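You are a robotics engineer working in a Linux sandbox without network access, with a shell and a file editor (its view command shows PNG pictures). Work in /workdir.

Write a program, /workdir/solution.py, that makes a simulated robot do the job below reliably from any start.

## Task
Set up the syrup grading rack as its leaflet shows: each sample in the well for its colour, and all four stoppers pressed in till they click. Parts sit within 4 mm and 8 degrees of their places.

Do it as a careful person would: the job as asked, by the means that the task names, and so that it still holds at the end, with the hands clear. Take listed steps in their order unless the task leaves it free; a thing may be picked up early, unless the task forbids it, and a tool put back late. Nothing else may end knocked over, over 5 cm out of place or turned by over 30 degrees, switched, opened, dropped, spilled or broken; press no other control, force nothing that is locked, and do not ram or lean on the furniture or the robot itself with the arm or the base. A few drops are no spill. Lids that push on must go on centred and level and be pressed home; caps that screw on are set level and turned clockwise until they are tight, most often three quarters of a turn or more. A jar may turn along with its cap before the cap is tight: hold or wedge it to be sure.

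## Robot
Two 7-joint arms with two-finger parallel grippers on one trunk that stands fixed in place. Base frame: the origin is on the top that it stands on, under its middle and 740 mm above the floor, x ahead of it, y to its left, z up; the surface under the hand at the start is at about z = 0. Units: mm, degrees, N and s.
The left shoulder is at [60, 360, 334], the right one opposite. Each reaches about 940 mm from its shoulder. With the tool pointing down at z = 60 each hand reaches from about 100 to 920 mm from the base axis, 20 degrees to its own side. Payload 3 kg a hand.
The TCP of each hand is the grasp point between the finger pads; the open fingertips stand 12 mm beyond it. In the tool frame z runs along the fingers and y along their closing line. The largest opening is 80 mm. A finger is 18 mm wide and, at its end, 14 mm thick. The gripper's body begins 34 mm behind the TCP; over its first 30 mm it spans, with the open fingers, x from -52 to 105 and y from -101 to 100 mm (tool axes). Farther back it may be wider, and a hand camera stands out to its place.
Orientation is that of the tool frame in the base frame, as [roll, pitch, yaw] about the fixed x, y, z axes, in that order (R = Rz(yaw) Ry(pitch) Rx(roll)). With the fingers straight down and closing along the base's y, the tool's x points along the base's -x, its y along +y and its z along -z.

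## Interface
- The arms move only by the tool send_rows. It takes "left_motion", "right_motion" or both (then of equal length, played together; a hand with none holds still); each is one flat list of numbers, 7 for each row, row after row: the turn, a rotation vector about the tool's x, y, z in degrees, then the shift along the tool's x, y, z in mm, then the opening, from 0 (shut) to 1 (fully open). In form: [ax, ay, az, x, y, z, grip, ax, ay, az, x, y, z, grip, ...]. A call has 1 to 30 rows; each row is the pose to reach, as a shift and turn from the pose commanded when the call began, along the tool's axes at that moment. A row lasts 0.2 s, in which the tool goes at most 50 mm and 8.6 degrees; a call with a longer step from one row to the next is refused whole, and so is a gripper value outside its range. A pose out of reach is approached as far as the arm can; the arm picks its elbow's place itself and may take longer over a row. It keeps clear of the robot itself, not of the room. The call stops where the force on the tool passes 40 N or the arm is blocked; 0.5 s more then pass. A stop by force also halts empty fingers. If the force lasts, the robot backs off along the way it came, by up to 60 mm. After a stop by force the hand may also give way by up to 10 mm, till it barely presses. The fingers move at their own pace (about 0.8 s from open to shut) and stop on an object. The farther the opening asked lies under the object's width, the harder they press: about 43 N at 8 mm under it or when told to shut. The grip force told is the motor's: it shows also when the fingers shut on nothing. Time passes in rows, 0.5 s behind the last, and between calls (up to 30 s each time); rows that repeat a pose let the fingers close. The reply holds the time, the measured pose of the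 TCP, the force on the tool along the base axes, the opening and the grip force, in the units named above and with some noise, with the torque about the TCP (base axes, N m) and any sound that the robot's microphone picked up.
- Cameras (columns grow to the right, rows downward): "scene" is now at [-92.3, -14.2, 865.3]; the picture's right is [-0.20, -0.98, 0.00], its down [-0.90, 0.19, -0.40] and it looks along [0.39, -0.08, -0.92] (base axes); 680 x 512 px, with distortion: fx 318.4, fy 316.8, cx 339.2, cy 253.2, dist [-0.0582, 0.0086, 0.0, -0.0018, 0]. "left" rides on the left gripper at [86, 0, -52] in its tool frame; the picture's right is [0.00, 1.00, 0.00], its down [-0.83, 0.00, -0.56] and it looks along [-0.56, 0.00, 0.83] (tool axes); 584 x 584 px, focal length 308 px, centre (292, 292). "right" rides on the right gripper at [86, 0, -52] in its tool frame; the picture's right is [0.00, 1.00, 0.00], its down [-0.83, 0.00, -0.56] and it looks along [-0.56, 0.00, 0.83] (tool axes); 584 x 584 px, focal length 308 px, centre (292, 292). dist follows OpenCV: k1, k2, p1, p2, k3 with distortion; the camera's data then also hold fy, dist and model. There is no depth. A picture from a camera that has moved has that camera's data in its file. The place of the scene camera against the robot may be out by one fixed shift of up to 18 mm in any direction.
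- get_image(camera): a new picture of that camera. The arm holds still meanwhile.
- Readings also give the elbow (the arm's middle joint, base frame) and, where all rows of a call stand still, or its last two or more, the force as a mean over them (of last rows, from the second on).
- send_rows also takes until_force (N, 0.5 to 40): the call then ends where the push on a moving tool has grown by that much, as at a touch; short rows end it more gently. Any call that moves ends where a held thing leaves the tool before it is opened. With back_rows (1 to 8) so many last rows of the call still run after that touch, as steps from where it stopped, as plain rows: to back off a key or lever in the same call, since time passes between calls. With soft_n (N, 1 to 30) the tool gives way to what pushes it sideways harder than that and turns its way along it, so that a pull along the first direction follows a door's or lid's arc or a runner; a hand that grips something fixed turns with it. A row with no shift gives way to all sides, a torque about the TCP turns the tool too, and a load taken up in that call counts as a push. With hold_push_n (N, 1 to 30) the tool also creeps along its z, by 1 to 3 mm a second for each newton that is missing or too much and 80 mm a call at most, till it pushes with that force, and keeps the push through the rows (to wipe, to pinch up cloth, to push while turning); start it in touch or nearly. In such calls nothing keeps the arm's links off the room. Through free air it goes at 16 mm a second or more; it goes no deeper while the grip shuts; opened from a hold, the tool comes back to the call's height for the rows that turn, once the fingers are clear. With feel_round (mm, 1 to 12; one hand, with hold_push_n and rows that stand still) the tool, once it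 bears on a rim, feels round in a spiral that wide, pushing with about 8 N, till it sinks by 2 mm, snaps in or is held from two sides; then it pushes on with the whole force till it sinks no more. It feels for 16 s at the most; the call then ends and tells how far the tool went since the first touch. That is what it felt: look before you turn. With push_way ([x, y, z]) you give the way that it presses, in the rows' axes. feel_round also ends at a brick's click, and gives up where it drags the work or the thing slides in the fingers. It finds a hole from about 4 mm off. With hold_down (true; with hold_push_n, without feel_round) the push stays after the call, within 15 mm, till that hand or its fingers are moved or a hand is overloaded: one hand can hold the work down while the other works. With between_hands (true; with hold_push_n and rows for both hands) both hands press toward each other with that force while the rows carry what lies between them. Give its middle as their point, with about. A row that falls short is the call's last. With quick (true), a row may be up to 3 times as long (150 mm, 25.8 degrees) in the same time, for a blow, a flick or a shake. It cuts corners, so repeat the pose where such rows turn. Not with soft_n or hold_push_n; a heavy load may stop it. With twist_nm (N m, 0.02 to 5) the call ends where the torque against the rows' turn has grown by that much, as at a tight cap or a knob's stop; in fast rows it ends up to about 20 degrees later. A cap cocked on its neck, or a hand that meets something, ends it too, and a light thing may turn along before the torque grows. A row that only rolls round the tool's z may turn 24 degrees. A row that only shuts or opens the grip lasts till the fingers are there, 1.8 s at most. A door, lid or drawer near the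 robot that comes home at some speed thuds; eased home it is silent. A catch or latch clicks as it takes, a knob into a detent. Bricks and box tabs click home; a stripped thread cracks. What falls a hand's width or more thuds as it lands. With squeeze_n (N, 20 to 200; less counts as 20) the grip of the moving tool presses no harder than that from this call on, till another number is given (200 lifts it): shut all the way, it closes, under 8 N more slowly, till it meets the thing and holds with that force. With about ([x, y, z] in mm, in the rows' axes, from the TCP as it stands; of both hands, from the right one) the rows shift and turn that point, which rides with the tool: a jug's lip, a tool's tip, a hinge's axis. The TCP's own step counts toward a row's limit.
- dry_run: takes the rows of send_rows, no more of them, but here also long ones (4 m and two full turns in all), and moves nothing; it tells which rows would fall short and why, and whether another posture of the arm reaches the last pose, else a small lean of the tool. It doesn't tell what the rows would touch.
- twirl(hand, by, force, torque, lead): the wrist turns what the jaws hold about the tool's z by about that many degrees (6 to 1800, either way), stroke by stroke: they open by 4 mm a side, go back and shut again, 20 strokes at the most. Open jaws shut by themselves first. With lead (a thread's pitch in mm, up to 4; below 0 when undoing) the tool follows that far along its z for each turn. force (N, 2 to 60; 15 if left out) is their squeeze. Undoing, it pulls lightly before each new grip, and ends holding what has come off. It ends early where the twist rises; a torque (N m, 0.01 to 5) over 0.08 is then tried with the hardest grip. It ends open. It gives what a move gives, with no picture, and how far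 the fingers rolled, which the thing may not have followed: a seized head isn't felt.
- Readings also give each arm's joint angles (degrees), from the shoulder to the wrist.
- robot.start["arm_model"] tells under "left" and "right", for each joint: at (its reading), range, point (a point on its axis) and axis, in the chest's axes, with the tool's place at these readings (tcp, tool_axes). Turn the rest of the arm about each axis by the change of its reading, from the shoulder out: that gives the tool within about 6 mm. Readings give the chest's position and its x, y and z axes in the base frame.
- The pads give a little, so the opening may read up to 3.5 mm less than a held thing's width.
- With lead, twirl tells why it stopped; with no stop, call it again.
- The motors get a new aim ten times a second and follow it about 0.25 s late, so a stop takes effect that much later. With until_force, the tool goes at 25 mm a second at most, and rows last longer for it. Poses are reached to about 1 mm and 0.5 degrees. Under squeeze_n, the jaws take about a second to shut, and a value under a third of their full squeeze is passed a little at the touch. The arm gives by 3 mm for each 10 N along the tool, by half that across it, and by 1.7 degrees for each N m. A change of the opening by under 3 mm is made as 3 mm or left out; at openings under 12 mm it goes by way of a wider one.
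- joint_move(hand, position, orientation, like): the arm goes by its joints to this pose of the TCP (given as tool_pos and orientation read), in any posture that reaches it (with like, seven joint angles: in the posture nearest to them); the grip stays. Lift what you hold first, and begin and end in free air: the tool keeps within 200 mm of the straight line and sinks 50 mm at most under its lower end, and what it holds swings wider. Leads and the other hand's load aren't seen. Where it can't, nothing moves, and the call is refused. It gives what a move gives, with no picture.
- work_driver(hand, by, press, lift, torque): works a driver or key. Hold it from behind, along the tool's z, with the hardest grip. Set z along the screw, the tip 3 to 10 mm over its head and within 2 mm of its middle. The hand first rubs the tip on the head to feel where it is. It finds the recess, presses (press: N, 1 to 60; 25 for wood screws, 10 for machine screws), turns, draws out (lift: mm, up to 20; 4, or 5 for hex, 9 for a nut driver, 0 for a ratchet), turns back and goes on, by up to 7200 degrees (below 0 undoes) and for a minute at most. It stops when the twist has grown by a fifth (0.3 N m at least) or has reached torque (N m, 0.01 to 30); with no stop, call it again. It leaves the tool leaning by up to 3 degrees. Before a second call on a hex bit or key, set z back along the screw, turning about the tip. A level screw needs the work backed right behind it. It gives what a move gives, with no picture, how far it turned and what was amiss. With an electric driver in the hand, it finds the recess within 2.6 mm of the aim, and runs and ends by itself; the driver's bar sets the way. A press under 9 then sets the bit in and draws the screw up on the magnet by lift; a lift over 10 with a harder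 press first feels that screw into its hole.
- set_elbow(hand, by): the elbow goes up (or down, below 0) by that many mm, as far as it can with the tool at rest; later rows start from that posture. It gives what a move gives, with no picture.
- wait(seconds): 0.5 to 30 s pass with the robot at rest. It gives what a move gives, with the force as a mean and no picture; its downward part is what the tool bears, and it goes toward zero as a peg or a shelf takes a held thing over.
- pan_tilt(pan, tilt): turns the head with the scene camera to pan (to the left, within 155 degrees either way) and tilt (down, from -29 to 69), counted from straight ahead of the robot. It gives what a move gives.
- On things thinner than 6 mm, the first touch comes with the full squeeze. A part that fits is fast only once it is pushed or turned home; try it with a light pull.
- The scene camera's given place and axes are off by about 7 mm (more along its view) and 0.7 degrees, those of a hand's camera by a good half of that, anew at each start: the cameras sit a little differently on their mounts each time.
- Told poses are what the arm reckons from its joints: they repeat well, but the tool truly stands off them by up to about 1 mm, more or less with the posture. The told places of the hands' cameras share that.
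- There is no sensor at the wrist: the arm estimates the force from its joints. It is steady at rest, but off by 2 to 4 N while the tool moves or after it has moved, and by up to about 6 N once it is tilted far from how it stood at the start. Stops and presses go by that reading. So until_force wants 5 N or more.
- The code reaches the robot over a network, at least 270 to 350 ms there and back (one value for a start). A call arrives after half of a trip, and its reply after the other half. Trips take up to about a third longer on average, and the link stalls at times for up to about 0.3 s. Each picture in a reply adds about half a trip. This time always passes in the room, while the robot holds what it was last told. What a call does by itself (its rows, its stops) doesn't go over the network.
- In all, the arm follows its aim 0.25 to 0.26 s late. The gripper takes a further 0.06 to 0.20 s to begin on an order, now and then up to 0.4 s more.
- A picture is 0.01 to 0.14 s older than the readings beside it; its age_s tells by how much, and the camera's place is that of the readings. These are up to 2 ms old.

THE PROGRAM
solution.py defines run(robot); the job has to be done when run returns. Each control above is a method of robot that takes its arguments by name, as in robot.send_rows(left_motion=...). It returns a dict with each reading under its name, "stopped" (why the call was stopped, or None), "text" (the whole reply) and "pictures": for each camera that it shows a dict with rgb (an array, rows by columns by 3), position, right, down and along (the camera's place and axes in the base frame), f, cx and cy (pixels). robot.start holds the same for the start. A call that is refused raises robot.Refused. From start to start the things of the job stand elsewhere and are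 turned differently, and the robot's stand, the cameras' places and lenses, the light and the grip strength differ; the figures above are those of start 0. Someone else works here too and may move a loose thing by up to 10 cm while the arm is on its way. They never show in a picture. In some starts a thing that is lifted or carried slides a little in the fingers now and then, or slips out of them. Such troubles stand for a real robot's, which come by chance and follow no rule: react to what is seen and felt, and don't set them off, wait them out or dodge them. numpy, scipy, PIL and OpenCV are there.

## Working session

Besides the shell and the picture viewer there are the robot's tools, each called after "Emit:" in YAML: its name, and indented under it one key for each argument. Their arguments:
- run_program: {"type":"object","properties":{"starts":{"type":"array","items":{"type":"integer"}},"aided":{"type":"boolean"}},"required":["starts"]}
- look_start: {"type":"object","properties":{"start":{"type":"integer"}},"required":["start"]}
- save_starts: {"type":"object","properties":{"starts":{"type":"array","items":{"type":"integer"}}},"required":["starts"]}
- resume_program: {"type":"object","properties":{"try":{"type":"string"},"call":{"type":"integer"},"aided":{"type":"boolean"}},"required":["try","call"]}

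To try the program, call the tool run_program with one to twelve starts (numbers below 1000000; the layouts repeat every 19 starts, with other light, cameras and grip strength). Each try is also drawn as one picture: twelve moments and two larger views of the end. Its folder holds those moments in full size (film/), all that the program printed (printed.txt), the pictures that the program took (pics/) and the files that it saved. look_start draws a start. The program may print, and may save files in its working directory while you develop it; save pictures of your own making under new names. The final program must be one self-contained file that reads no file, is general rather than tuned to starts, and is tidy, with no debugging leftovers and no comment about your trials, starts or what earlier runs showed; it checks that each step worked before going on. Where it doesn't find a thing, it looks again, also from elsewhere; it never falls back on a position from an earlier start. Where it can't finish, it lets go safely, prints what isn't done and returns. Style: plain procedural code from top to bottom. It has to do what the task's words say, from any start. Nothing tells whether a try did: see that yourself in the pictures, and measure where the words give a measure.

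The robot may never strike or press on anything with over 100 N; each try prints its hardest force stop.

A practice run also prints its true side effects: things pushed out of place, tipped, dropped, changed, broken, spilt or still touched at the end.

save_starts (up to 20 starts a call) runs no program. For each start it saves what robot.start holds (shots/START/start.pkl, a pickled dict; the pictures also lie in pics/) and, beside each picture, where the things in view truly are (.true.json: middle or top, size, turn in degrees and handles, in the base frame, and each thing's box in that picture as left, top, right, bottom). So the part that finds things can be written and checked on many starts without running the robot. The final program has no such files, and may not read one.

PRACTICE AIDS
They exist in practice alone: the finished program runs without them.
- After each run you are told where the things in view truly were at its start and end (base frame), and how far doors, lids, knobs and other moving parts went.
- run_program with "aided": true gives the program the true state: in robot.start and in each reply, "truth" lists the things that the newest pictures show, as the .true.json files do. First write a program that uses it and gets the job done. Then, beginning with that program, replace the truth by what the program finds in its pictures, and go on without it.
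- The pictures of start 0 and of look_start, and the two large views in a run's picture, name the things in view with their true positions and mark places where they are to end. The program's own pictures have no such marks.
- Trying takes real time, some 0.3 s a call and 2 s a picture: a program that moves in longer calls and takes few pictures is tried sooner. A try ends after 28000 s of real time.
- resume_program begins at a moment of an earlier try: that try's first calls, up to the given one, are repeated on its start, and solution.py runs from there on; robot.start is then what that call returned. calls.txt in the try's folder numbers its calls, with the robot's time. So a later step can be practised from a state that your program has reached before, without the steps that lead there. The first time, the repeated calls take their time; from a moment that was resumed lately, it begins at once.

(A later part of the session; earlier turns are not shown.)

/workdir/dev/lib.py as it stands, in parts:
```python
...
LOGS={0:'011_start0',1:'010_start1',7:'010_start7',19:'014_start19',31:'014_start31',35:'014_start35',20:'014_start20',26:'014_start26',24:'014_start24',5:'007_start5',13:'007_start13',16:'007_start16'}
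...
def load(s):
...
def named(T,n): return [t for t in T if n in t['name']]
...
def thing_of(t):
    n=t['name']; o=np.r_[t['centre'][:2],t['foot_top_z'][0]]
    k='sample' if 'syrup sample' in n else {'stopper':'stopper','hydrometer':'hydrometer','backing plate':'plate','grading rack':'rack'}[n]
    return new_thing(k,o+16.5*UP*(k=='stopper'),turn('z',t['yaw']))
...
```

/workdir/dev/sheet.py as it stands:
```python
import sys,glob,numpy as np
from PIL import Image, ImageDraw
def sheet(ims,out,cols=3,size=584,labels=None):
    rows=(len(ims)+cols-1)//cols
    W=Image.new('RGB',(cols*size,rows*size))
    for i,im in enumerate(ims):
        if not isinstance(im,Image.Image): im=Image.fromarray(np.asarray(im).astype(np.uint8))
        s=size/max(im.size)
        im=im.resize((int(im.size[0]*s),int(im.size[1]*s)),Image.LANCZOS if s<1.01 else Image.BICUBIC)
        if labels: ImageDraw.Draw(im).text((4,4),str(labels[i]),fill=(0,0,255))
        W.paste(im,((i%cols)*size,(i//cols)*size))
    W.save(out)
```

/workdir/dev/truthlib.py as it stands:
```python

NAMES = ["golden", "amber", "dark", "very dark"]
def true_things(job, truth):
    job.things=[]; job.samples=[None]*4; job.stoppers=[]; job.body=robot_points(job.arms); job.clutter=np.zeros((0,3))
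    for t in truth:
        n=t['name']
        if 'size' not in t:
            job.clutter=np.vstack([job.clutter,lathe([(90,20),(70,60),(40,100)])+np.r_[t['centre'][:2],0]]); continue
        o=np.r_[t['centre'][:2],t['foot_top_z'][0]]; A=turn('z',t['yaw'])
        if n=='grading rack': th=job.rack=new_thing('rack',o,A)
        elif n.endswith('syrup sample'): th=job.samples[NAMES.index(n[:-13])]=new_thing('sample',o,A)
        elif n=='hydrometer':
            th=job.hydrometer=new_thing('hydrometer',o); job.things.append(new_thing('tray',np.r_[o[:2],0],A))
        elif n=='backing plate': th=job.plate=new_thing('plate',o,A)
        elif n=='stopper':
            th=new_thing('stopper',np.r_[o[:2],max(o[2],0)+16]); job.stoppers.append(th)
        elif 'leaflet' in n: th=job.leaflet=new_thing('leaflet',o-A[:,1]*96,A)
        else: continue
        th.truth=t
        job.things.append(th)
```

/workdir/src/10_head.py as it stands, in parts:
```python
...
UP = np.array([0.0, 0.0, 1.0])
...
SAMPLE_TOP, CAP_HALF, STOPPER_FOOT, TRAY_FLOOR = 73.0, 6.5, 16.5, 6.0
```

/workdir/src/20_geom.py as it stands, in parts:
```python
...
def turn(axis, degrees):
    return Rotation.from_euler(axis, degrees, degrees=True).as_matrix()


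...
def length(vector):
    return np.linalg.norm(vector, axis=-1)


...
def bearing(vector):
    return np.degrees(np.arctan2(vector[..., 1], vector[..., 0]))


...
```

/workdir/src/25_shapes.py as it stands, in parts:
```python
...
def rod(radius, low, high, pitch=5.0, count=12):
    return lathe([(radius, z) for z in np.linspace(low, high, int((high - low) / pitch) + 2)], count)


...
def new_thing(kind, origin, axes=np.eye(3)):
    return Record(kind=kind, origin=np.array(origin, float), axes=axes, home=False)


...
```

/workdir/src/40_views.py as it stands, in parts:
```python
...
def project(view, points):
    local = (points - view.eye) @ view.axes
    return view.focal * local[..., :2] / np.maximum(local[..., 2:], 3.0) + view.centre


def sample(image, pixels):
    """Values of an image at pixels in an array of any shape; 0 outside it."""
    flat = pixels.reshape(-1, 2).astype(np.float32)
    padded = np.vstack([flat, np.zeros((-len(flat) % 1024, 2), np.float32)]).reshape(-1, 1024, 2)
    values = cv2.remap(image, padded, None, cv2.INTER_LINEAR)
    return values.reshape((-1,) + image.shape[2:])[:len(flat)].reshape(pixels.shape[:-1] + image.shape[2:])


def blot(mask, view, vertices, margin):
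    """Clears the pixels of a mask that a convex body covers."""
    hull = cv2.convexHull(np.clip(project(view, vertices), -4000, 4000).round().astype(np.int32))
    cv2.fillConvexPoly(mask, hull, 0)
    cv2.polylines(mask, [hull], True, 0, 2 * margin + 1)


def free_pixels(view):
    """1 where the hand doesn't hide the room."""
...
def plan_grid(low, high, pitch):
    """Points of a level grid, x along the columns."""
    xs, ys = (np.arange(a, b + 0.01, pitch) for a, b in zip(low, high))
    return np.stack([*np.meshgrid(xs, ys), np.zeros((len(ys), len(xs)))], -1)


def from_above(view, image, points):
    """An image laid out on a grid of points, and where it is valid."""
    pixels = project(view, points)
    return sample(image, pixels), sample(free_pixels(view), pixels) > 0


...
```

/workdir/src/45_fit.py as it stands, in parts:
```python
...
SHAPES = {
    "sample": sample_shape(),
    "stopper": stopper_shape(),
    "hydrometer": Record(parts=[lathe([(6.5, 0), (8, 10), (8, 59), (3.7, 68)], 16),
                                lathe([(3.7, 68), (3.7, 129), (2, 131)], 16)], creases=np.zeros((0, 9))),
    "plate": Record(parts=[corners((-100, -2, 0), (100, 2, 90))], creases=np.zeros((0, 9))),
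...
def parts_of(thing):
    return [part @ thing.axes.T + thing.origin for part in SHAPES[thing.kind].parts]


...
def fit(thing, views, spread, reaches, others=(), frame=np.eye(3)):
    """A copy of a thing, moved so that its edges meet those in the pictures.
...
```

View /tmp/a.png

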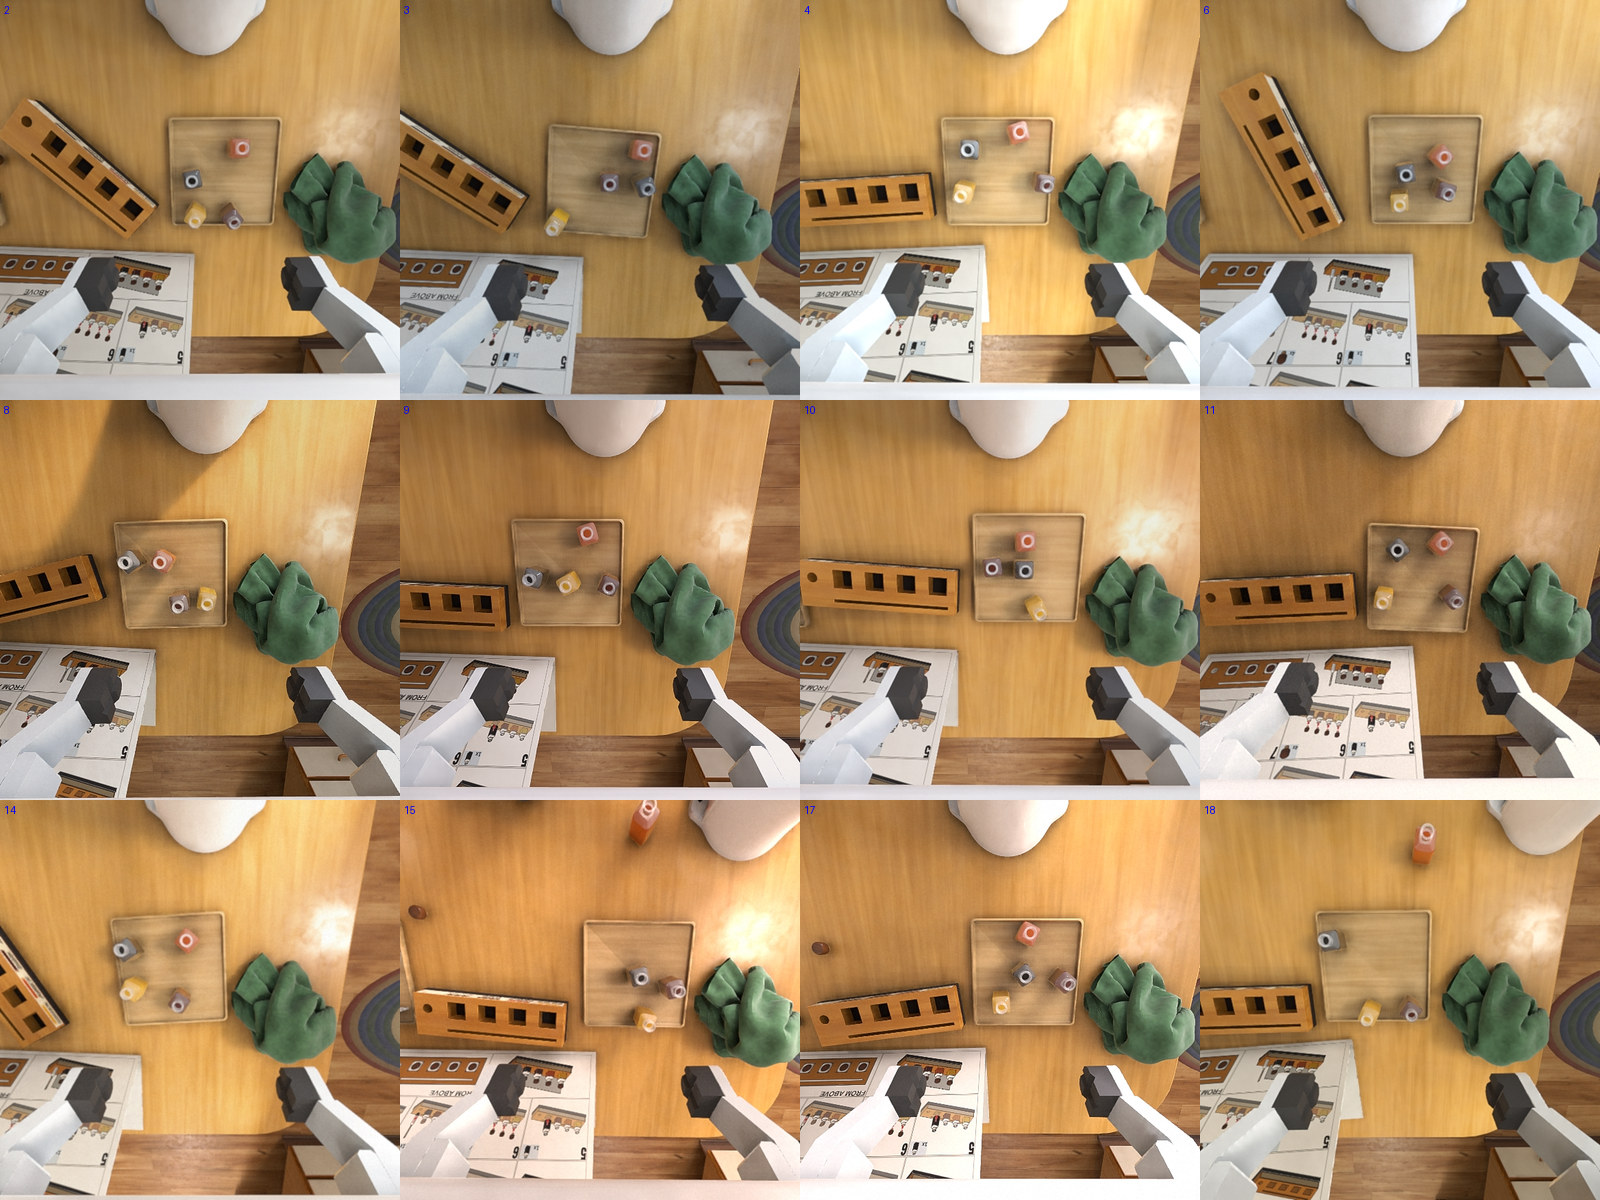

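```bash
cd /workdir; cat > src/55_find.py <<'E'

# ---------------------------------------------------------------- finding the loose things

AREA = np.array([(30.0, -640.0), (560.0, 640.0)])


def paleness(view):
    """0 on wood, up to 1 on what is white or grey."""
    blue = np.log((view.rgb[..., 2] + 8) / (view.rgb[..., 0] + 8))
    return np.clip((blue - np.percentile(blue[::8, ::8], 25) - 0.15) / 0.5, 0, 1).astype(np.float32)


def darkness(view):
    """0 on wood and its shadows, up to 1 on what is dark brown or black."""
    green = np.log(view.rgb[..., 1] + 10)
    return np.clip((cv2.morphologyEx(green, cv2.MORPH_CLOSE, np.ones((61, 61), np.uint8)) - green - 0.15) / 0.5, 0, 1)


def greenness(view):
    return (view.rgb[..., 1] > 1.05 * np.maximum(view.rgb[..., 0], view.rgb[..., 2])).astype(np.float32)


def open_pixels(view, things):
    """1 where a picture shows neither the hand nor one of these things."""
    free = free_pixels(view).copy()
    for part in [part for thing in things if thing.kind in SHAPES for part in parts_of(thing)]:
        if ((part - view.eye) @ view.axes[:, 2]).min() > 5:
            blot(free, view, part, 1)
    return free


def layers(views, cue, things, grid, heights):
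    """A cue of each picture laid out on level planes: [height, view, row, column], NaN where it is hidden."""
    result = np.empty((len(heights), len(views)) + grid.shape[:2], np.float32)
    for index, view in enumerate(views):
        image = np.where(open_pixels(view, things), cue(view) + 1, 0).astype(np.float32)
        for level, height in enumerate(heights):
            values = sample(image, project(view, grid + height * UP)) - 1
            result[level, index] = np.where(values > -0.001, values, np.nan)
    return result


def agreed(values):
    """The mean over the pictures (the first axis), held down where they differ or are few."""
    count = np.isfinite(values).sum(0)
    mean = np.nansum(values, 0) / (count + 0.4)
    return mean - 0.5 * np.sqrt(np.nansum((values - mean) ** 2, 0) / (count + 0.4))


def contrast_of(images, inside, outside):
    """How much more of a cue there is inside a pattern than outside it, at each place of each image."""
    result = []
    for image in images:
        valid, values = np.isfinite(image).astype(np.float32), np.nan_to_num(image)
        shares = [cv2.filter2D(valid, -1, (part / part.sum()).astype(np.float32), borderType=0) for part in (inside, outside)]
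        means = [cv2.filter2D(values, -1, (part / part.sum()).astype(np.float32), borderType=0) / np.maximum(share, 0.1)
                 for part, share in zip((inside, outside), shares)]
        result.append(np.where((shares[0] > 0.55) & (shares[1] > 0.3), means[0] - means[1], np.nan))
    return np.array(result)


def peaks_of(scores, grid, count, apart):
    """The places of the highest scores, some mm apart: (score, place, index)."""
    scores, peaks = scores.copy(), []
    for _ in range(count):
        index = np.unravel_index(scores.argmax(), scores.shape)
        peaks.append((scores[index], grid[index], index))
        scores[length(grid - grid[index]) < apart] = -np.inf
    return peaks


def radii(reach, pitch):
    return length(plan_grid((-reach, -reach), (reach, reach), pitch))


def sample_spots(views, things, area):
    """Places with the pale ring of a sample's neck."""
    grid, radius = plan_grid(*area, 1.5), radii(24, 1.5)
    images = layers(views, lambda view: np.log(view.rgb[..., 2] + 10), things, grid, [SAMPLE_TOP + 2])[0]
    ring, hole, around = abs(radius - 8.5) < 1.6, radius < 4.6, abs(radius - 21) < 3
    scores = agreed(np.minimum(contrast_of(images, ring, around), contrast_of(images, ring, hole) + 0.2).clip(-1, 0.7))
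    return peaks_of(scores, grid, 8, 24)


def stopper_spots(views, things, area):
    """Places with a round dark blot."""
    grid, radius = plan_grid(*area, 2.0), radii(22, 2.0)
    images = layers(views, darkness, things, grid, [18.0])[0]
    return peaks_of(agreed(contrast_of(images, radius < 10, abs(radius - 19) < 3)), grid, 8, 18)


def hydrometer_spots(views, things, area):
    """Places with a thin pale upright rod."""
    grid, radius = plan_grid(*area, 2.0), radii(14, 2.0)
    scores = [agreed(contrast_of(images, radius < 3.5, abs(radius - 12) < 2))
              for images in layers(views, paleness, things, grid, [45.0, 65.0, 85.0, 105.0, 125.0])]
    return peaks_of(np.mean(scores, 0), grid, 4, 20)
E
cd dev; cat > t_spot.py <<'E'
from lib import *
np.set_printoptions(precision=2)
for s in (map(int,sys.argv[1:]) if sys.argv[1:] else sorted(LOGS)):
    job,L,T=load(s); V=[e['view'] for e in L if e['tag'] in('survey',)]
    t=named(T,'leaflet')[0]; A=turn('z',t['yaw'])
    known=[thing_of(named(T,'rack')[0]),new_thing('leaflet',np.r_[t['centre'][:2],0]-A[:,1]*96,A),thing_of(named(T,'plate')[0])]
    out=[]; t0=time.time()
    for name,f in (('hydrometer',hydrometer_spots),('syrup sample',sample_spots),('stopper',stopper_spots)):
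        P=f(V,known,AREA); tr=[t for t in named(T,name) if 'tray' not in t['name']]
        o=[]
        for sc,p,_ in P[:len(tr)+2]:
            d=min(length(p[:2]-t['centre'][:2]) for t in tr)
            o.append(f'{sc:.2f}'+(f'/{d:.0f}' if d<12 else 'X'))
        out.append(' '.join(o)); known+=[thing_of(t) for t in tr]
    print(s,' | '.join(out),flush=True)
E
OMP_NUM_THREADS=1 python3 t_spot.py
```

```text
0 0.37/1 0.23X 0.16X | 0.51/0 0.36/3 0.31/2 0.30/3 0.23X 0.22X | 0.71/1 0.68/2 0.59/2 0.45X 0.40/3 0.39X
1 0.34/1 0.32X 0.28X | 0.37/3 0.36/2 0.29/4 0.26X 0.24X 0.23X | 0.68/3 0.65/4 0.52/2 0.46/2 0.42X 0.39X
2 0.31/2 0.22X 0.21X | 0.36/2 0.30/3 0.28/3 0.28X 0.27X 0.26X | 0.72/1 0.67/4 0.54/2 0.53/4 0.40X 0.39X
3 0.38X 0.37X 0.29/1 | 0.40/1 0.38/4 0.34/3 0.33X 0.25X 0.25X | 0.64/1 0.58/3 0.57/5 0.44X 0.44/1 0.43X
4 0.37X 0.33X 0.25/2 | 0.45/2 0.39/0 0.28X 0.26/1 0.26X 0.23X | 0.69/2 0.64/3 0.54/2 0.52/3 0.42X 0.41X
5 0.29/3 0.17X 0.17X | 0.47/2 0.42/3 0.41/2 0.33X 0.30X 0.28X | 0.68/2 0.64/4 0.49/4 0.46/5 0.44X 0.42X
6 0.34/2 0.25X 0.21X | 0.34/2 0.31/2 0.27/1 0.27X 0.24X 0.24X | 0.68/3 0.64/0 0.59/1 0.50/1 0.39X 0.37X
7 0.29/10 0.21/11 0.13X | 0.43/1 0.35/2 0.34X 0.32/0 0.23X 0.21X | 0.61/4 0.55/1 0.50X 0.42X 0.40X 0.39X
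8 0.28/2 0.18X 0.18X | 0.53/3 0.45/1 0.41/2 0.39/2 0.32X 0.25X | 0.71/2 0.70/2 0.52/4 0.45/2 0.41X 0.41X
9 0.31/2 0.20X 0.16X | 0.53/1 0.45/2 0.37/3 0.32X 0.29X 0.25/2 | 0.68/4 0.67/3 0.62/4 0.47/1 0.44X 0.44X
10 0.34/4 0.19X 0.19X | 0.32X 0.32/2 0.28X 0.28X 0.26/3 0.25X | 0.70/3 0.67/2 0.67/2 0.42X 0.42X 0.41/4
11 0.27/3 0.21X 0.21X | 0.37/3 0.31/2 0.27X 0.27/1 0.25/2 0.24X | 0.65/4 0.63/1 0.58/2 0.46X 0.46X 0.45X
13 0.33/2 0.18X 0.18X | 0.42/2 0.41/1 0.38/2 0.37/0 0.33X 0.30X | 0.64/2 0.57/3 0.42X 0.41/3 0.40/5 0.39X
14 0.28/4 0.18X 0.17X | 0.40/2 0.35/2 0.32X 0.32X 0.24X 0.23X | 0.72/3 0.66/3 0.51/2 0.48X 0.46X 0.43X
15 0.37/1 0.33X 0.29X | 0.51/1 0.50/2 0.46/1 0.32/3 0.26X 0.22X | 0.70/3 0.70/2 0.66/3 0.48X 0.43X 0.39X
16 0.33/1 0.30X 0.27X | 0.42/0 0.37/2 0.33/1 0.29X 0.26/2 0.24X | 0.68/3 0.66/3 0.60/4 0.46X 0.46X 0.43X
17 0.41X 0.35X 0.33/1 | 0.39/0 0.28/4 0.28/1 0.27/2 0.23X 0.22X | 0.70/3 0.68/3 0.66/3 0.48/2 0.44X 0.44X
18 0.32/11 0.22X 0.13X | 0.33/2 0.33/2 0.30/3 0.28X 0.27X 0.22X | 0.69/3 0.66/1 0.51/1 0.40/5 0.37X 0.35X
19 0.37/1 0.17X 0.16X | 0.48/2 0.42/3 0.30X 0.29/5 0.28/3 0.25X | 0.72/1 0.67/2 0.61/3 0.47/2 0.41X 0.38X
20 0.32/1 0.32X 0.27X | 0.38/2 0.33/3 0.27/4 0.26X 0.24/3 0.23X | 0.70/2 0.67/4 0.53/2 0.50/4 0.38X 0.36X
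24 0.31/3 0.17X 0.17X | 0.48/0 0.37/2 0.35/1 0.29X 0.29X 0.26/4 | 0.67/3 0.65/4 0.51/3 0.46X 0.43/1 0.42X
26 0.30X 0.25/9 0.15X | 0.40/1 0.35/3 0.34X 0.31/2 0.24/2 0.23X | 0.65/2 0.52/4 0.51X 0.40X 0.39/6 0.39/4
31 0.29/9 0.21X 0.17X | 0.36/3 0.35/3 0.30/2 0.28/2 0.27X 0.27X | 0.68/3 0.52/3 0.50/4 0.44/4 0.41X 0.39X
35 0.31/3 0.16X 0.15X | 0.28/2 0.26/4 0.25X 0.24/3 0.22/3 0.20X | 0.63/3 0.60/3 0.51/4 0.38X 0.38X 0.36X
```

```bash
cd /workdir/dev; cat > t.py <<'E'
from lib import *
import builtins
maps=[]
_p=peaks_of
def peaks_of(scores,grid,count,apart):
    maps.append(scores); return _p(scores,grid,count,apart)
rows=[]
for s in map(int,sys.argv[1:]):
    job,L,T=load(s); V=[e['view'] for e in L if e['tag'] in('survey',)]
    t=named(T,'leaflet')[0]; A=turn('z',t['yaw'])
    known=[thing_of(named(T,'rack')[0]),new_thing('leaflet',np.r_[t['centre'][:2],0]-A[:,1]*96,A),thing_of(named(T,'plate')[0])]
    maps.clear()
    g=plan_grid(*AREA,2.0)
    ims=[from_above(v,v.rgb,g+18*UP) for v in V]
    m=np.nanmedian([np.where(b[...,None],a,np.nan) for a,b in ims],0)
    for name,f in (('hydrometer',hydrometer_spots),('syrup sample',sample_spots),('stopper',stopper_spots)):
        P=f(V,known,AREA); tr=[t for t in named(T,name) if 'tray' not in t['name']]; known+=[thing_of(t) for t in tr]
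    rows.append(np.hstack([np.nan_to_num(m).astype(np.uint8)]+[cv2.resize(np.dstack([(np.clip(x/0.5,0,1)*255).astype(np.uint8)]*3),m.shape[1::-1]) for x in maps]))
cv2.imwrite('/tmp/a.png',np.vstack(rows)[...,::-1])
E
OMP_NUM_THREADS=1 python3 -W ignore t.py 10 14
```

```text
(no output)
```

View /tmp/a.png

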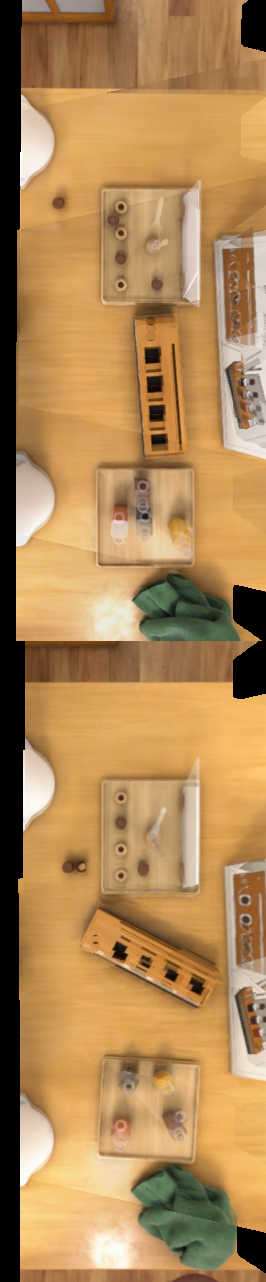

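```bash
cd /workdir/dev; sed -i 's/^rows=\[\]/import lib; lib.peaks_of=peaks_of\nrows=[]/' t.py; OMP_NUM_THREADS=1 python3 -W ignore t.py 10 14
```

```text
(no output)
```

View /tmp/a.png

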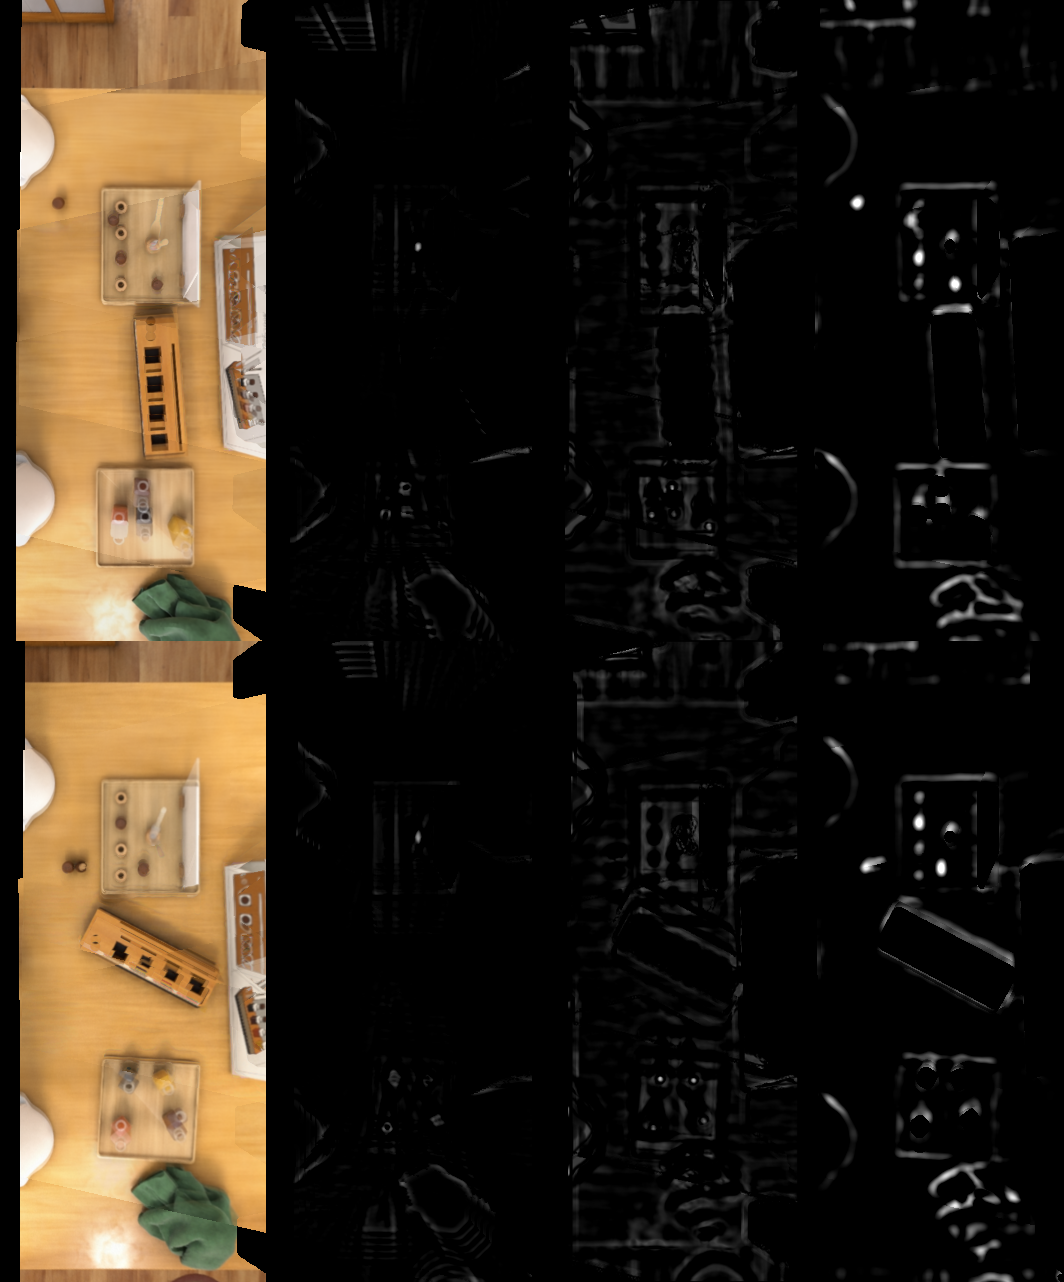

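```bash
cd /workdir; python3 - <<'E'
p='src/55_find.py'; s=open(p).read()
a=s.index('def contrast_of'); b=s.index('def peaks_of')
s=s[:a]+'''def mean_over(image, pattern):
    """The mean of an image under a pattern round each place; NaN where most of that is hidden."""
    pattern = (pattern / pattern.sum()).astype(np.float32)
    share = cv2.filter2D(np.isfinite(image).astype(np.float32), -1, pattern, borderType=cv2.BORDER_CONSTANT)
    total = cv2.filter2D(np.nan_to_num(image), -1, pattern, borderType=cv2.BORDER_CONSTANT)
    return np.where(share > 0.5, total / np.maximum(share, 0.5), np.nan)


def blots(images, pitch, inner, outer):
    """How much more of a cue each picture has between two radii than on all sides but one, farther out."""
    offsets = plan_grid((-pitch * (outer // pitch + 2),) * 2, (pitch * (outer // pitch + 2),) * 2, pitch)
    radius, side = length(offsets), (bearing(offsets) + 180) // 45 % 8
    result = []
    for image in images:
        around = np.sort([np.nan_to_num(mean_over(image, (abs(radius - outer) < 3) & (side == k)), nan=-1) for k in range(8)], 0)
        result.append(mean_over(image, (radius >= inner[0]) & (radius <= inner[1])) - np.where(around[3] < 0, np.nan, around[-3]))
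    return agreed(np.array(result))


'''+s[b:]
a=s.index('def radii')
s=s[:a]+'''def sample_spots(views, things, area):
    """Places with the pale ring of a sample's neck."""
    grid = plan_grid(*area, 2.0)
    return peaks_of(blots(layers(views, paleness, things, grid, [SAMPLE_TOP])[0], 2.0, (6.5, 10.5), 24), grid, 8, 24)


def stopper_spots(views, things, area):
    """Places with a round dark blot."""
    grid = plan_grid(*area, 2.0)
    return peaks_of(blots(layers(views, darkness, things, grid, [18.0])[0], 2.0, (4, 10), 19), grid, 8, 18)


def hydrometer_spots(views, things, area):
    """Places with a thin pale upright rod."""
    grid = plan_grid(*area, 2.0)
    scores = [blots(images, 2.0, (0, 3), 12) for images in layers(views, paleness, things, grid, [50.0, 90.0, 125.0])]
    return peaks_of(np.mean(scores, 0), grid, 4, 20)
'''
open(p,'w').write(s)
E
cd dev; time OMP_NUM_THREADS=1 python3 t_spot.py
```

```text
0 0.34/1 0.31X 0.20X | 0.61/1 0.56/3 0.54X 0.50/5 0.39X 0.38/1 | 0.73/1 0.70/1 0.53/0 0.41X 0.40X 0.39X
1 0.28/1 0.25X 0.22X | 0.59X 0.45/2 0.38X 0.37X 0.36X 0.35/1 | 0.72/2 0.66/4 0.44/2 0.42X 0.37/2 0.36X
2 0.23/2 0.19X 0.19X | 0.59X 0.53X 0.47/5 0.47/4 0.43/2 0.42/1 | 0.74/3 0.64/1 0.47X 0.47X 0.44/4 0.41X
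3 0.27/3 0.20X 0.19X | 0.59X 0.59X 0.56X 0.51/0 0.47/1 0.42/10 | 0.65/1 0.57/5 0.54/1 0.49X 0.41X 0.40/3
4 0.27X 0.21X 0.20/4 | 0.59X 0.52X 0.51/4 0.34X 0.34/5 0.31X | 0.69/0 0.68/1 0.50/2 0.49X 0.45/3 0.40X
5 0.26/1 0.20X 0.20X | 0.59X 0.59X 0.57X 0.51/1 0.48/4 0.48/1 | 0.68/2 0.65/4 0.54X 0.43/5 0.40X 0.39X
6 0.28/2 0.20X 0.20X | 0.59X 0.55X 0.53/6 0.49X 0.38X 0.35/5 | 0.64/4 0.63/2 0.51/4 0.45/3 0.41X 0.36X
7 0.28/9 0.20X 0.19X | 0.54X 0.51X 0.49/1 0.45/2 0.41/7 0.36/1 | 0.58/4 0.57/1 0.47X 0.46X 0.44X 0.41X
8 0.23/4 0.20X 0.20X | 0.60/2 0.59X 0.59X 0.54X 0.52X 0.49/4 | 0.72/1 0.71/2 0.43/5 0.42/4 0.40X 0.36X
9 0.24/2 0.22X 0.20X | 0.59X 0.59X 0.59X 0.52/4 0.38X 0.37X | 0.67/2 0.66/3 0.64/4 0.45X 0.44X 0.43X
10 0.27/4 0.20X 0.18X | 0.59X 0.59X 0.50X 0.50X 0.46/1 0.37X | 0.69/3 0.65/2 0.62/2 0.52X 0.50X 0.46X
11 0.21/3 0.20X 0.19X | 0.59X 0.59X 0.53/4 0.52/4 0.48X 0.47X | 0.64/2 0.62/2 0.54/1 0.45X 0.44X 0.44X
13 0.30/1 0.20X 0.20X | 0.59X 0.58X 0.53/2 0.50/4 0.41/0 0.38X | 0.63/2 0.51/3 0.42X 0.38X 0.38X 0.36X
14 0.28/4 0.25X 0.20X | 0.54X 0.53X 0.51/2 0.48X 0.42/2 0.40/1 | 0.69/1 0.67/0 0.42X 0.42X 0.40X 0.39X
15 0.34/1 0.29X 0.26X | 0.59X 0.59X 0.55/1 0.54/2 0.52/6 0.52/3 | 0.70/4 0.69/1 0.65/3 0.51X 0.42X 0.42X
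16 0.32/1 0.22X 0.19X | 0.64/4 0.54/0 0.54/1 0.52X 0.48X 0.36X | 0.69/1 0.67/3 0.56/2 0.46X 0.45X 0.41X
17 0.29/1 0.27X 0.20X | 0.59X 0.59X 0.55X 0.50/6 0.48/1 0.34X | 0.72/3 0.65/3 0.63/1 0.44X 0.41X 0.37X
18 0.26/9 0.20X 0.20X | 0.56/2 0.54X 0.53/1 0.47/4 0.44/1 0.39X | 0.70/3 0.64/1 0.47X 0.43X 0.43/1 0.36/5
19 0.34/1 0.27X 0.20X | 0.63/2 0.60/2 0.59X 0.59X 0.56/3 0.47X | 0.72/1 0.69/4 0.58/2 0.45/0 0.39X 0.38X
20 0.24X 0.23/1 0.20X | 0.59X 0.58X 0.54X 0.52X 0.48/2 0.41/2 | 0.72/2 0.67/4 0.48/3 0.43/4 0.37X 0.34X
24 0.28/3 0.21X 0.20X | 0.59X 0.59X 0.49/2 0.48/1 0.46/2 0.39X | 0.67/2 0.65/4 0.43X 0.40X 0.40/1 0.40X
26 0.29/10 0.22X 0.20X | 0.59X 0.54/1 0.51/2 0.45/6 0.44X 0.36X | 0.62/2 0.53/4 0.42X 0.39/7 0.38X 0.37X
31 0.26/2 0.19X 0.19X | 0.56/2 0.47/4 0.47X 0.42/4 0.40X 0.38X | 0.67/3 0.49/3 0.48X 0.46/3 0.41X 0.38X
35 0.25/1 0.20X 0.20X | 0.59/2 0.59X 0.56X 0.54/2 0.53/5 0.51X | 0.59/1 0.58/3 0.50/3 0.41X 0.34X 0.33X
real	1m28.822s
user	1m26.754s
sys	0m1.214s
```

```bash
cd /workdir; python3 - <<'E'
p='src/55_find.py'; s=open(p).read()
a=s.index('def layers'); 
s=s[:a]+'''def laid_out(view, image, free, grid):
    """An image laid out on a grid of points; NaN where it is hidden."""
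    pixels = project(view, grid)
    values = sample(image, pixels)
    values[sample(free, pixels) == 0] = np.nan
    return values


def agreed(values):
    """The mean over the pictures (the first axis) that show a place, held down where they are few."""
    return np.nansum(values, 0) / (np.isfinite(values).sum(0) + 1.0)


def mean_over(image, pattern):
    """The mean of an image under a pattern round each place; NaN where much of that is hidden."""
    pattern = (pattern / np.abs(pattern).sum()).astype(np.float32)
    share = cv2.filter2D(np.isfinite(image).astype(np.float32), -1, np.abs(pattern), borderType=cv2.BORDER_CONSTANT)
    total = cv2.filter2D(np.nan_to_num(image), -1, pattern, borderType=cv2.BORDER_CONSTANT)
    return np.where(share > 0.6, total / np.maximum(share, 0.6), np.nan)


def roundness(colours, ring, offsets):
    """How well the edges round each place follow a ring."""
    down, across = np.gradient(np.sqrt(colours + 30), axis=(0, 1))
    strength = (across ** 2 + down ** 2).sum(-1) + 0.15 ** 2
    angle = 2 * np.radians(bearing(offsets))
    return (mean_over((across ** 2 - down ** 2).sum(-1) / strength, ring * np.cos(angle))
            + mean_over(2 * (across * down).sum(-1) / strength, ring * np.sin(angle))) * 2 / np.pi


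def peaks_of(scores, grid, count, apart):
    """The places of the highest scores, some mm apart: (score, place)."""
    scores, peaks = scores.copy(), []
    for _ in range(count):
        index = np.unravel_index(scores.argmax(), scores.shape)
        peaks.append((scores[index], grid[index]))
        scores[length(grid - grid[index]) < apart] = -np.inf
    return peaks


def round_spots(views, things, area, cue, heights, radius, count):
    """Places at one of these heights with a ring of edges of this radius and much of a cue just inside it."""
    pitch = 1.5
    grid, offsets = plan_grid(*area, pitch), plan_grid((-18, -18), (18, 18), pitch)
    ring, band = abs(length(offsets) - radius) < 2, abs(length(offsets) - radius + 2) < 1.5
    rings, cues = [], []
    for view in views:
        free, image = open_pixels(view, things), np.dstack([view.rgb, cue(view)])
        flats = [laid_out(view, image, free, grid + height * UP) for height in heights]
        rings.append([roundness(flat[..., :3], ring, offsets) for flat in flats])
        cues.append([mean_over(flat[..., 3], band) for flat in flats])
    scores = agreed(np.array(rings)) * (agreed(np.array(cues)) + 0.1)
    grid[..., 2] = np.array(heights)[scores.argmax(0)]
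    return peaks_of(scores.max(0), grid, count, 19)


def sample_spots(views, things, area):
    return round_spots(views, things, area, paleness, [SAMPLE_TOP, SAMPLE_TOP + TRAY_FLOOR], 9.0, 8)


def stopper_spots(views, things, area):
    return round_spots(views, things, area, darkness, [14.0, 22.0], 12.0, 8)
'''
open(p,'w').write(s)
E
cd dev; sed -i "s/('hydrometer',hydrometer_spots),//; s/for sc,p,_ in/for sc,p in/" t_spot.py;  time OMP_NUM_THREADS=1 python3 t_spot.py
```

```text
0 0.45/2 0.37/0 0.33/2 0.31/0 0.19X 0.16X | 0.45/2 0.40/1 0.35/2 0.28/1 0.15X 0.14X
1 0.36/0 0.30/1 0.24/2 0.19X 0.17X 0.16/2 | 0.39/1 0.38/0 0.36/2 0.31/2 0.20X 0.18X
2 0.34/2 0.27/2 0.23/3 0.19/2 0.18X 0.14X | 0.42/2 0.41/1 0.33/1 0.31/2 0.19X 0.17X
3 0.36/0 0.33/1 0.27/0 0.26/2 0.17X 0.17X | 0.41/0 0.38/0 0.36/0 0.35/1 0.17X 0.16X
4 0.35/2 0.31/1 0.25/1 0.22/0 0.17X 0.15X | 0.41/0 0.40/1 0.35/1 0.35/1 0.17X 0.17X
5 0.38/0 0.30/1 0.27/1 0.25/1 0.17X 0.17X | 0.40/1 0.38/0 0.22/2 0.19/3 0.17X 0.15X
6 0.38/1 0.31/1 0.26/1 0.26/0 0.17X 0.14X | 0.48/0 0.43/0 0.43/1 0.41/1 0.16X 0.15X
7 0.42/2 0.41/2 0.32/1 0.29/1 0.25X 0.20X | 0.32/3 0.26/2 0.23/1 0.20/6 0.16X 0.15X
8 0.37/1 0.34/0 0.34/1 0.26/1 0.18X 0.17X | 0.44/0 0.40/1 0.28/0 0.24/1 0.19X 0.18X
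9 0.38/1 0.35/1 0.33/0 0.26/1 0.18X 0.18X | 0.43/1 0.39/2 0.37/1 0.29/2 0.15X 0.14X
10 0.38/2 0.32/1 0.30/1 0.21/1 0.19X 0.16X | 0.42/2 0.40/1 0.33/2 0.32/1 0.18X 0.16X
11 0.36/2 0.30/2 0.22/2 0.21/1 0.18X 0.15X | 0.45/1 0.40/0 0.35/1 0.34/1 0.19X 0.19X
13 0.44/2 0.37/2 0.33/0 0.26/1 0.19X 0.16X | 0.37/3 0.36/1 0.33/1 0.19/0 0.18X 0.16X
14 0.38/0 0.34/2 0.32/4 0.25/2 0.21X 0.18X | 0.45/0 0.42/2 0.32/1 0.29/0 0.14X 0.14X
15 0.39/1 0.32/1 0.26/1 0.18X 0.18X 0.17/6 | 0.41/0 0.34/1 0.33/2 0.24/2 0.20X 0.17X
16 0.39/0 0.30/1 0.30/1 0.29/1 0.15X 0.15X | 0.43/1 0.41/2 0.39/2 0.15X 0.14X 0.12X
17 0.35/2 0.32/1 0.24/0 0.19/2 0.18X 0.13X | 0.40/2 0.39/1 0.38/1 0.35/1 0.20X 0.17X
18 0.43/1 0.36/1 0.31/1 0.31/0 0.25X 0.21X | 0.40/2 0.39/1 0.31/1 0.26/2 0.14X 0.13X
19 0.41/1 0.37/1 0.34/0 0.32/1 0.18X 0.16X | 0.46/2 0.42/0 0.38/0 0.29/2 0.13X 0.13X
20 0.36/0 0.29/1 0.25/2 0.17X 0.16X 0.16/0 | 0.42/0 0.40/0 0.35/2 0.34/0 0.17X 0.15X
24 0.38/0 0.33/1 0.30/1 0.23/1 0.18X 0.16X | 0.41/1 0.38/0 0.27/0 0.22/3 0.16X 0.16X
26 0.39/2 0.38/2 0.35/1 0.29/1 0.23X 0.18X | 0.37/2 0.31/1 0.26/1 0.21/6 0.14X 0.14X
31 0.41/0 0.34/1 0.29/1 0.26/2 0.22X 0.17X | 0.41/1 0.27/4 0.27/1 0.23/1 0.14X 0.14X
35 0.42/0 0.36/1 0.29/2 0.25/2 0.22X 0.19X | 0.38/1 0.37/1 0.24/0 0.17X 0.15/7 0.15X
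real	0m44.879s
user	0m44.350s
sys	0m1.332s
```

```bash
cd /workdir; python3 - <<'E'
p='src/55_find.py'; s=open(p).read()
a=s.index('def sample_spots'); 
s=s[:a]+'''def pale_planes(views, things, grid, heights):
    """How pale the pictures agree each place is, at each of these heights."""
    cues = [(view, paleness(view), open_pixels(view, things)) for view in views]
    return [agreed(np.array([laid_out(*cue, grid + height * UP) for cue in cues])).astype(np.float32) for height in heights]


def strip_spots(views, things, area, height, yaws, half, near, far, beside):
    """Poses of a long pale strip at a height, from near to far in its own y, with wood at its ends and beside it."""
    grid = plan_grid(*area, 2.0)
    plane, scores = pale_planes(views, things, grid, [height])[0], []
    for yaw in yaws:
        x, y, _ = np.moveaxis(plan_grid((-half - 30,) * 2, (half + 30,) * 2, 2.0) @ turn("z", yaw), -1, 0)
        inside, ends = [(abs(x) > a) & (abs(x) < b) & (y >= near) & (y <= far) for a, b in ((-1, half), (half + 4, half + 24))]
        sides = (abs(x) < half) & (np.abs(y[..., None] - beside).min(-1) < 4)
        pattern = inside / inside.sum() - 0.3 * ends / ends.sum() - 0.7 * sides / sides.sum()
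        scores.append(cv2.filter2D(plane, -1, pattern.astype(np.float32), borderType=cv2.BORDER_CONSTANT))
    grid[..., 2] = np.array(yaws)[np.argmax(scores, 0)]
    return [(spot * [1, 1, 0], turn("z", spot[2])) for _, spot in peaks_of(np.max(scores, 0), grid, 4, 12)]


def rod_spots(views, things, area):
    """Places with a thin pale upright rod."""
    grid, radius = plan_grid(*area, 2.0), length(plan_grid((-14, -14), (14, 14), 2.0))
    plane = np.mean(pale_planes(views, things, grid, np.arange(45.0, 130.0, 20.0)), 0)
    return [spot for _, spot in peaks_of(mean_over(plane, radius < 3.5) - mean_over(plane, abs(radius - 12) < 2), grid, 4, 15)]


def guesses(kind, views, things, area):
    """Poses that things of a kind may have in an area."""
    if kind == "leaflet":
        return [new_thing(kind, *pose) for pose in strip_spots(views, things, area, 0.0, np.arange(-120.0, -59.0, 2.0), 210, 2, 16, [-9])]
    if kind == "plate":
        return [new_thing(kind, spot + 3 * UP, axes)
                for spot, axes in strip_spots(views, things, area, 92.0, np.arange(0.0, 180.0, 3.0), 100, -2.5, 2.5, [-12, 12])]
    if kind == "hydrometer":
        return [new_thing(kind, spot + 3 * UP) for spot in rod_spots(views, things, area)]
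    if kind == "sample":
        spots = round_spots(views, things, area, paleness, [SAMPLE_TOP, SAMPLE_TOP + TRAY_FLOOR], 9.0, 8)
        return [new_thing(kind, spot - SAMPLE_TOP * UP, turn("z", yaw)) for _, spot in spots for yaw in (0, 30, 60)]
    return [new_thing(kind, spot) for _, spot in round_spots(views, things, area, darkness, [15.0, 22.0], 12.0, 8)]


SPREADS = {"leaflet": [15, 15, 0.01, 0.01, 0.01, 3], "plate": [6, 6, 4, 0.01, 0.01, 4], "hydrometer": [5, 5, 4, 0.01, 0.01, 0.01],
           "sample": [3, 3, 3, 0.01, 0.01, 20], "stopper": [3, 3, 4, 0.01, 0.01, 0.01]}


def find(kind, views, things, area=AREA):
    """Things of a kind that the pictures show apart from the known ones, the surest first."""
    reaches = (10, 5, 3) if kind in ("leaflet", "plate") else (4, 2.5, 1.5)
    fits = [fit(guess, views, SPREADS[kind], reaches, things) for guess in guesses(kind, views, things, area)]
    found = []
    for thing in sorted(fits, key=lambda thing: -thing.score):
        if all(length(thing.origin - other.origin) > 19 for other in found):
            found.append(thing)
    return found
'''
open(p,'w').write(s)
E
cd dev; cat > t_find.py <<'E'
from lib import *
np.set_printoptions(precision=2)
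def true_of(T,kind):
    if kind=='leaflet':
        t=named(T,'leaflet')[0]; A=turn('z',t['yaw']); return [new_thing('leaflet',np.r_[t['centre'][:2],0]-A[:,1]*96,A)]
    return [thing_of(t) for t in named(T,{'sample':'syrup sample'}.get(kind,kind)) if 'tray' not in t['name']]
if __name__=='__main__':
  for s in (map(int,sys.argv[1:]) if sys.argv[1:] else sorted(LOGS)):
    job,L,T=load(s); V=[e['view'] for e in L if e['tag'] in('survey',)]
    known=[thing_of(named(T,'rack')[0])]
    out=[]; t0=time.time()
    for kind in ('leaflet','plate','sample','hydrometer','stopper'):
        F=find(kind,V,known); tr=true_of(T,kind)
        o=[]
        for f in F[:len(tr)+1]:
            d=min(length(f.origin-t.origin) for t in tr)
            o.append(f'{f.score*100:.0f}'+(f'/{d:.0f}' if d<15 else 'X'))
        out.append(' '.join(o)); known+=F[:len(tr)]
    print(s,' | '.join(out),round(time.time()-t0),flush=True)
E
export OMP_NUM_THREADS=1; (python3 t_find.py 0 1 2 3 4 5 6 7 8 9 10 11 > /tmp/c1.txt 2>&1 &) ; python3 t_find.py 13 14 15 16 17 18 19 20 24 26 31 35 > /tmp/c2.txt 2>&1; sleep 5; cat /tmp/c1.txt /tmp/c2.txt
```

```text
0 66/2 49X | 78/1 3X | 65/0 60/1 59/2 57/1 29X | 4X 0X | 73/1 71/1 66/1 53/1 30X 4
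1 73/4 55X | 77/1 2X | 67/1 67/2 64/1 55/1 23X | 20X 0X | 74/1 72/1 69/1 66/2 32X 4
2 76/3 52X | 74/1 2X | 63/1 61/1 60/2 53/1 20X | 19X 0X | 69/2 68/1 59/2 57/2 37X 4
3 72/2 | 44/7 3X | 69/0 57/0 57/1 56/2 20X | 22X 10X | 74/1 73/1 67/1 66/1 33X 4
4 58/3 | 66/1 2X | 57/1 56/1 52/1 45/1 20X | 14X 0X | 73/1 73/0 67/2 66/1 37X 4
5 57/2 | 48X 38/8 | 70/1 64/0 59/1 57/1 31X | 11X 0X | 67/1 60/0 50X 43/1 34/4 4
6 70/2 49X | 80/1 2X | 67/1 62/1 59/1 55/1 22X | 2X 0X | 72/1 69/1 68/1 66/1 37X 4
7 55/2 | 37/8 4X | 69/2 60/2 60/1 54/2 25X | 0X 0X | 72/2 70/1 66/1 58/8 42X 4
8 66/3 42X | 49/5 46X | 68/1 66/1 65/1 64/1 23X | 3X 0X | 72/1 69/1 58/2 55/1 36X 4
9 60/3 | 75/2 3X | 68/1 67/1 66/1 62/2 21X | 7X 0X | 69/1 68/1 67/2 55/2 23X 4
10 44/4 | 41/3 2X | 65/1 58/1 58/2 57/1 28X | 0X 0X | 65/1 63/3 58/2 53/2 34X 4
11 67/3 46X | 44/7 2X | 65/1 63/1 63/1 60/1 28X | 9X 0X | 70/1 69/1 68/1 62/0 33X 4
13 56/3 | 47/6 6X | 68/1 63/1 63/0 63/1 18X | 0X 0X | 69/1 65/2 65/1 40/5 32X 4
14 53/3 | 46X 45/2 | 59/1 56/1 55/1 41/7 19X | 4X 0X | 67/1 59/1 58/0 40/1 36X 4
15 78/2 | 43/7 2X | 62/1 61/1 57/1 29X 28/5 | 4X 0X | 72/1 70/0 70/1 48/1 33X 4
16 63/2 | 65/2 56X | 67/1 67/0 61/0 60/0 26X | 0X 0X | 62/2 62/1 61/2 34/6 33X 4
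17 80/3 53X | 85/1 4X | 72/1 70/2 68/1 60/1 30X | 12X 0X | 73/1 73/1 70/1 67/1 34X 4
18 64/2 49X | 39/6 3X | 70/1 64/1 64/1 61/1 23X | 0X 0X | 73/0 68/1 61/1 59/1 37X 4
19 58/3 43X | 79/1 3X | 62/2 59/1 56/1 56/1 19X | 1X 0X | 73/1 70/1 62/1 56/1 32X 4
20 60/3 | 65/2 3X | 69/1 69/1 59/2 54/10 23X | 9X 0X | 71/1 68/1 58/1 58/1 31X 4
24 59/2 | 50/5 2X | 68/1 59/1 57/0 55/1 22X | 7X 0X | 61/1 60/2 56/1 44/6 38X 4
26 61/3 | 37/8 3X | 70/1 68/1 66/1 63/1 22X | 0X 0X | 68/1 66/1 63/3 56/7 34X 4
31 61/3 48X | 38/6 3X | 64/1 61/1 58/1 53/3 25X | 0X 0X | 64/1 63/1 60/6 57/1 34X 4
35 61/2 | 78/1 3X | 63/0 57/1 56/0 54/1 25X | 0X 0X | 73/0 69/1 67/1 42X 35X 4
```

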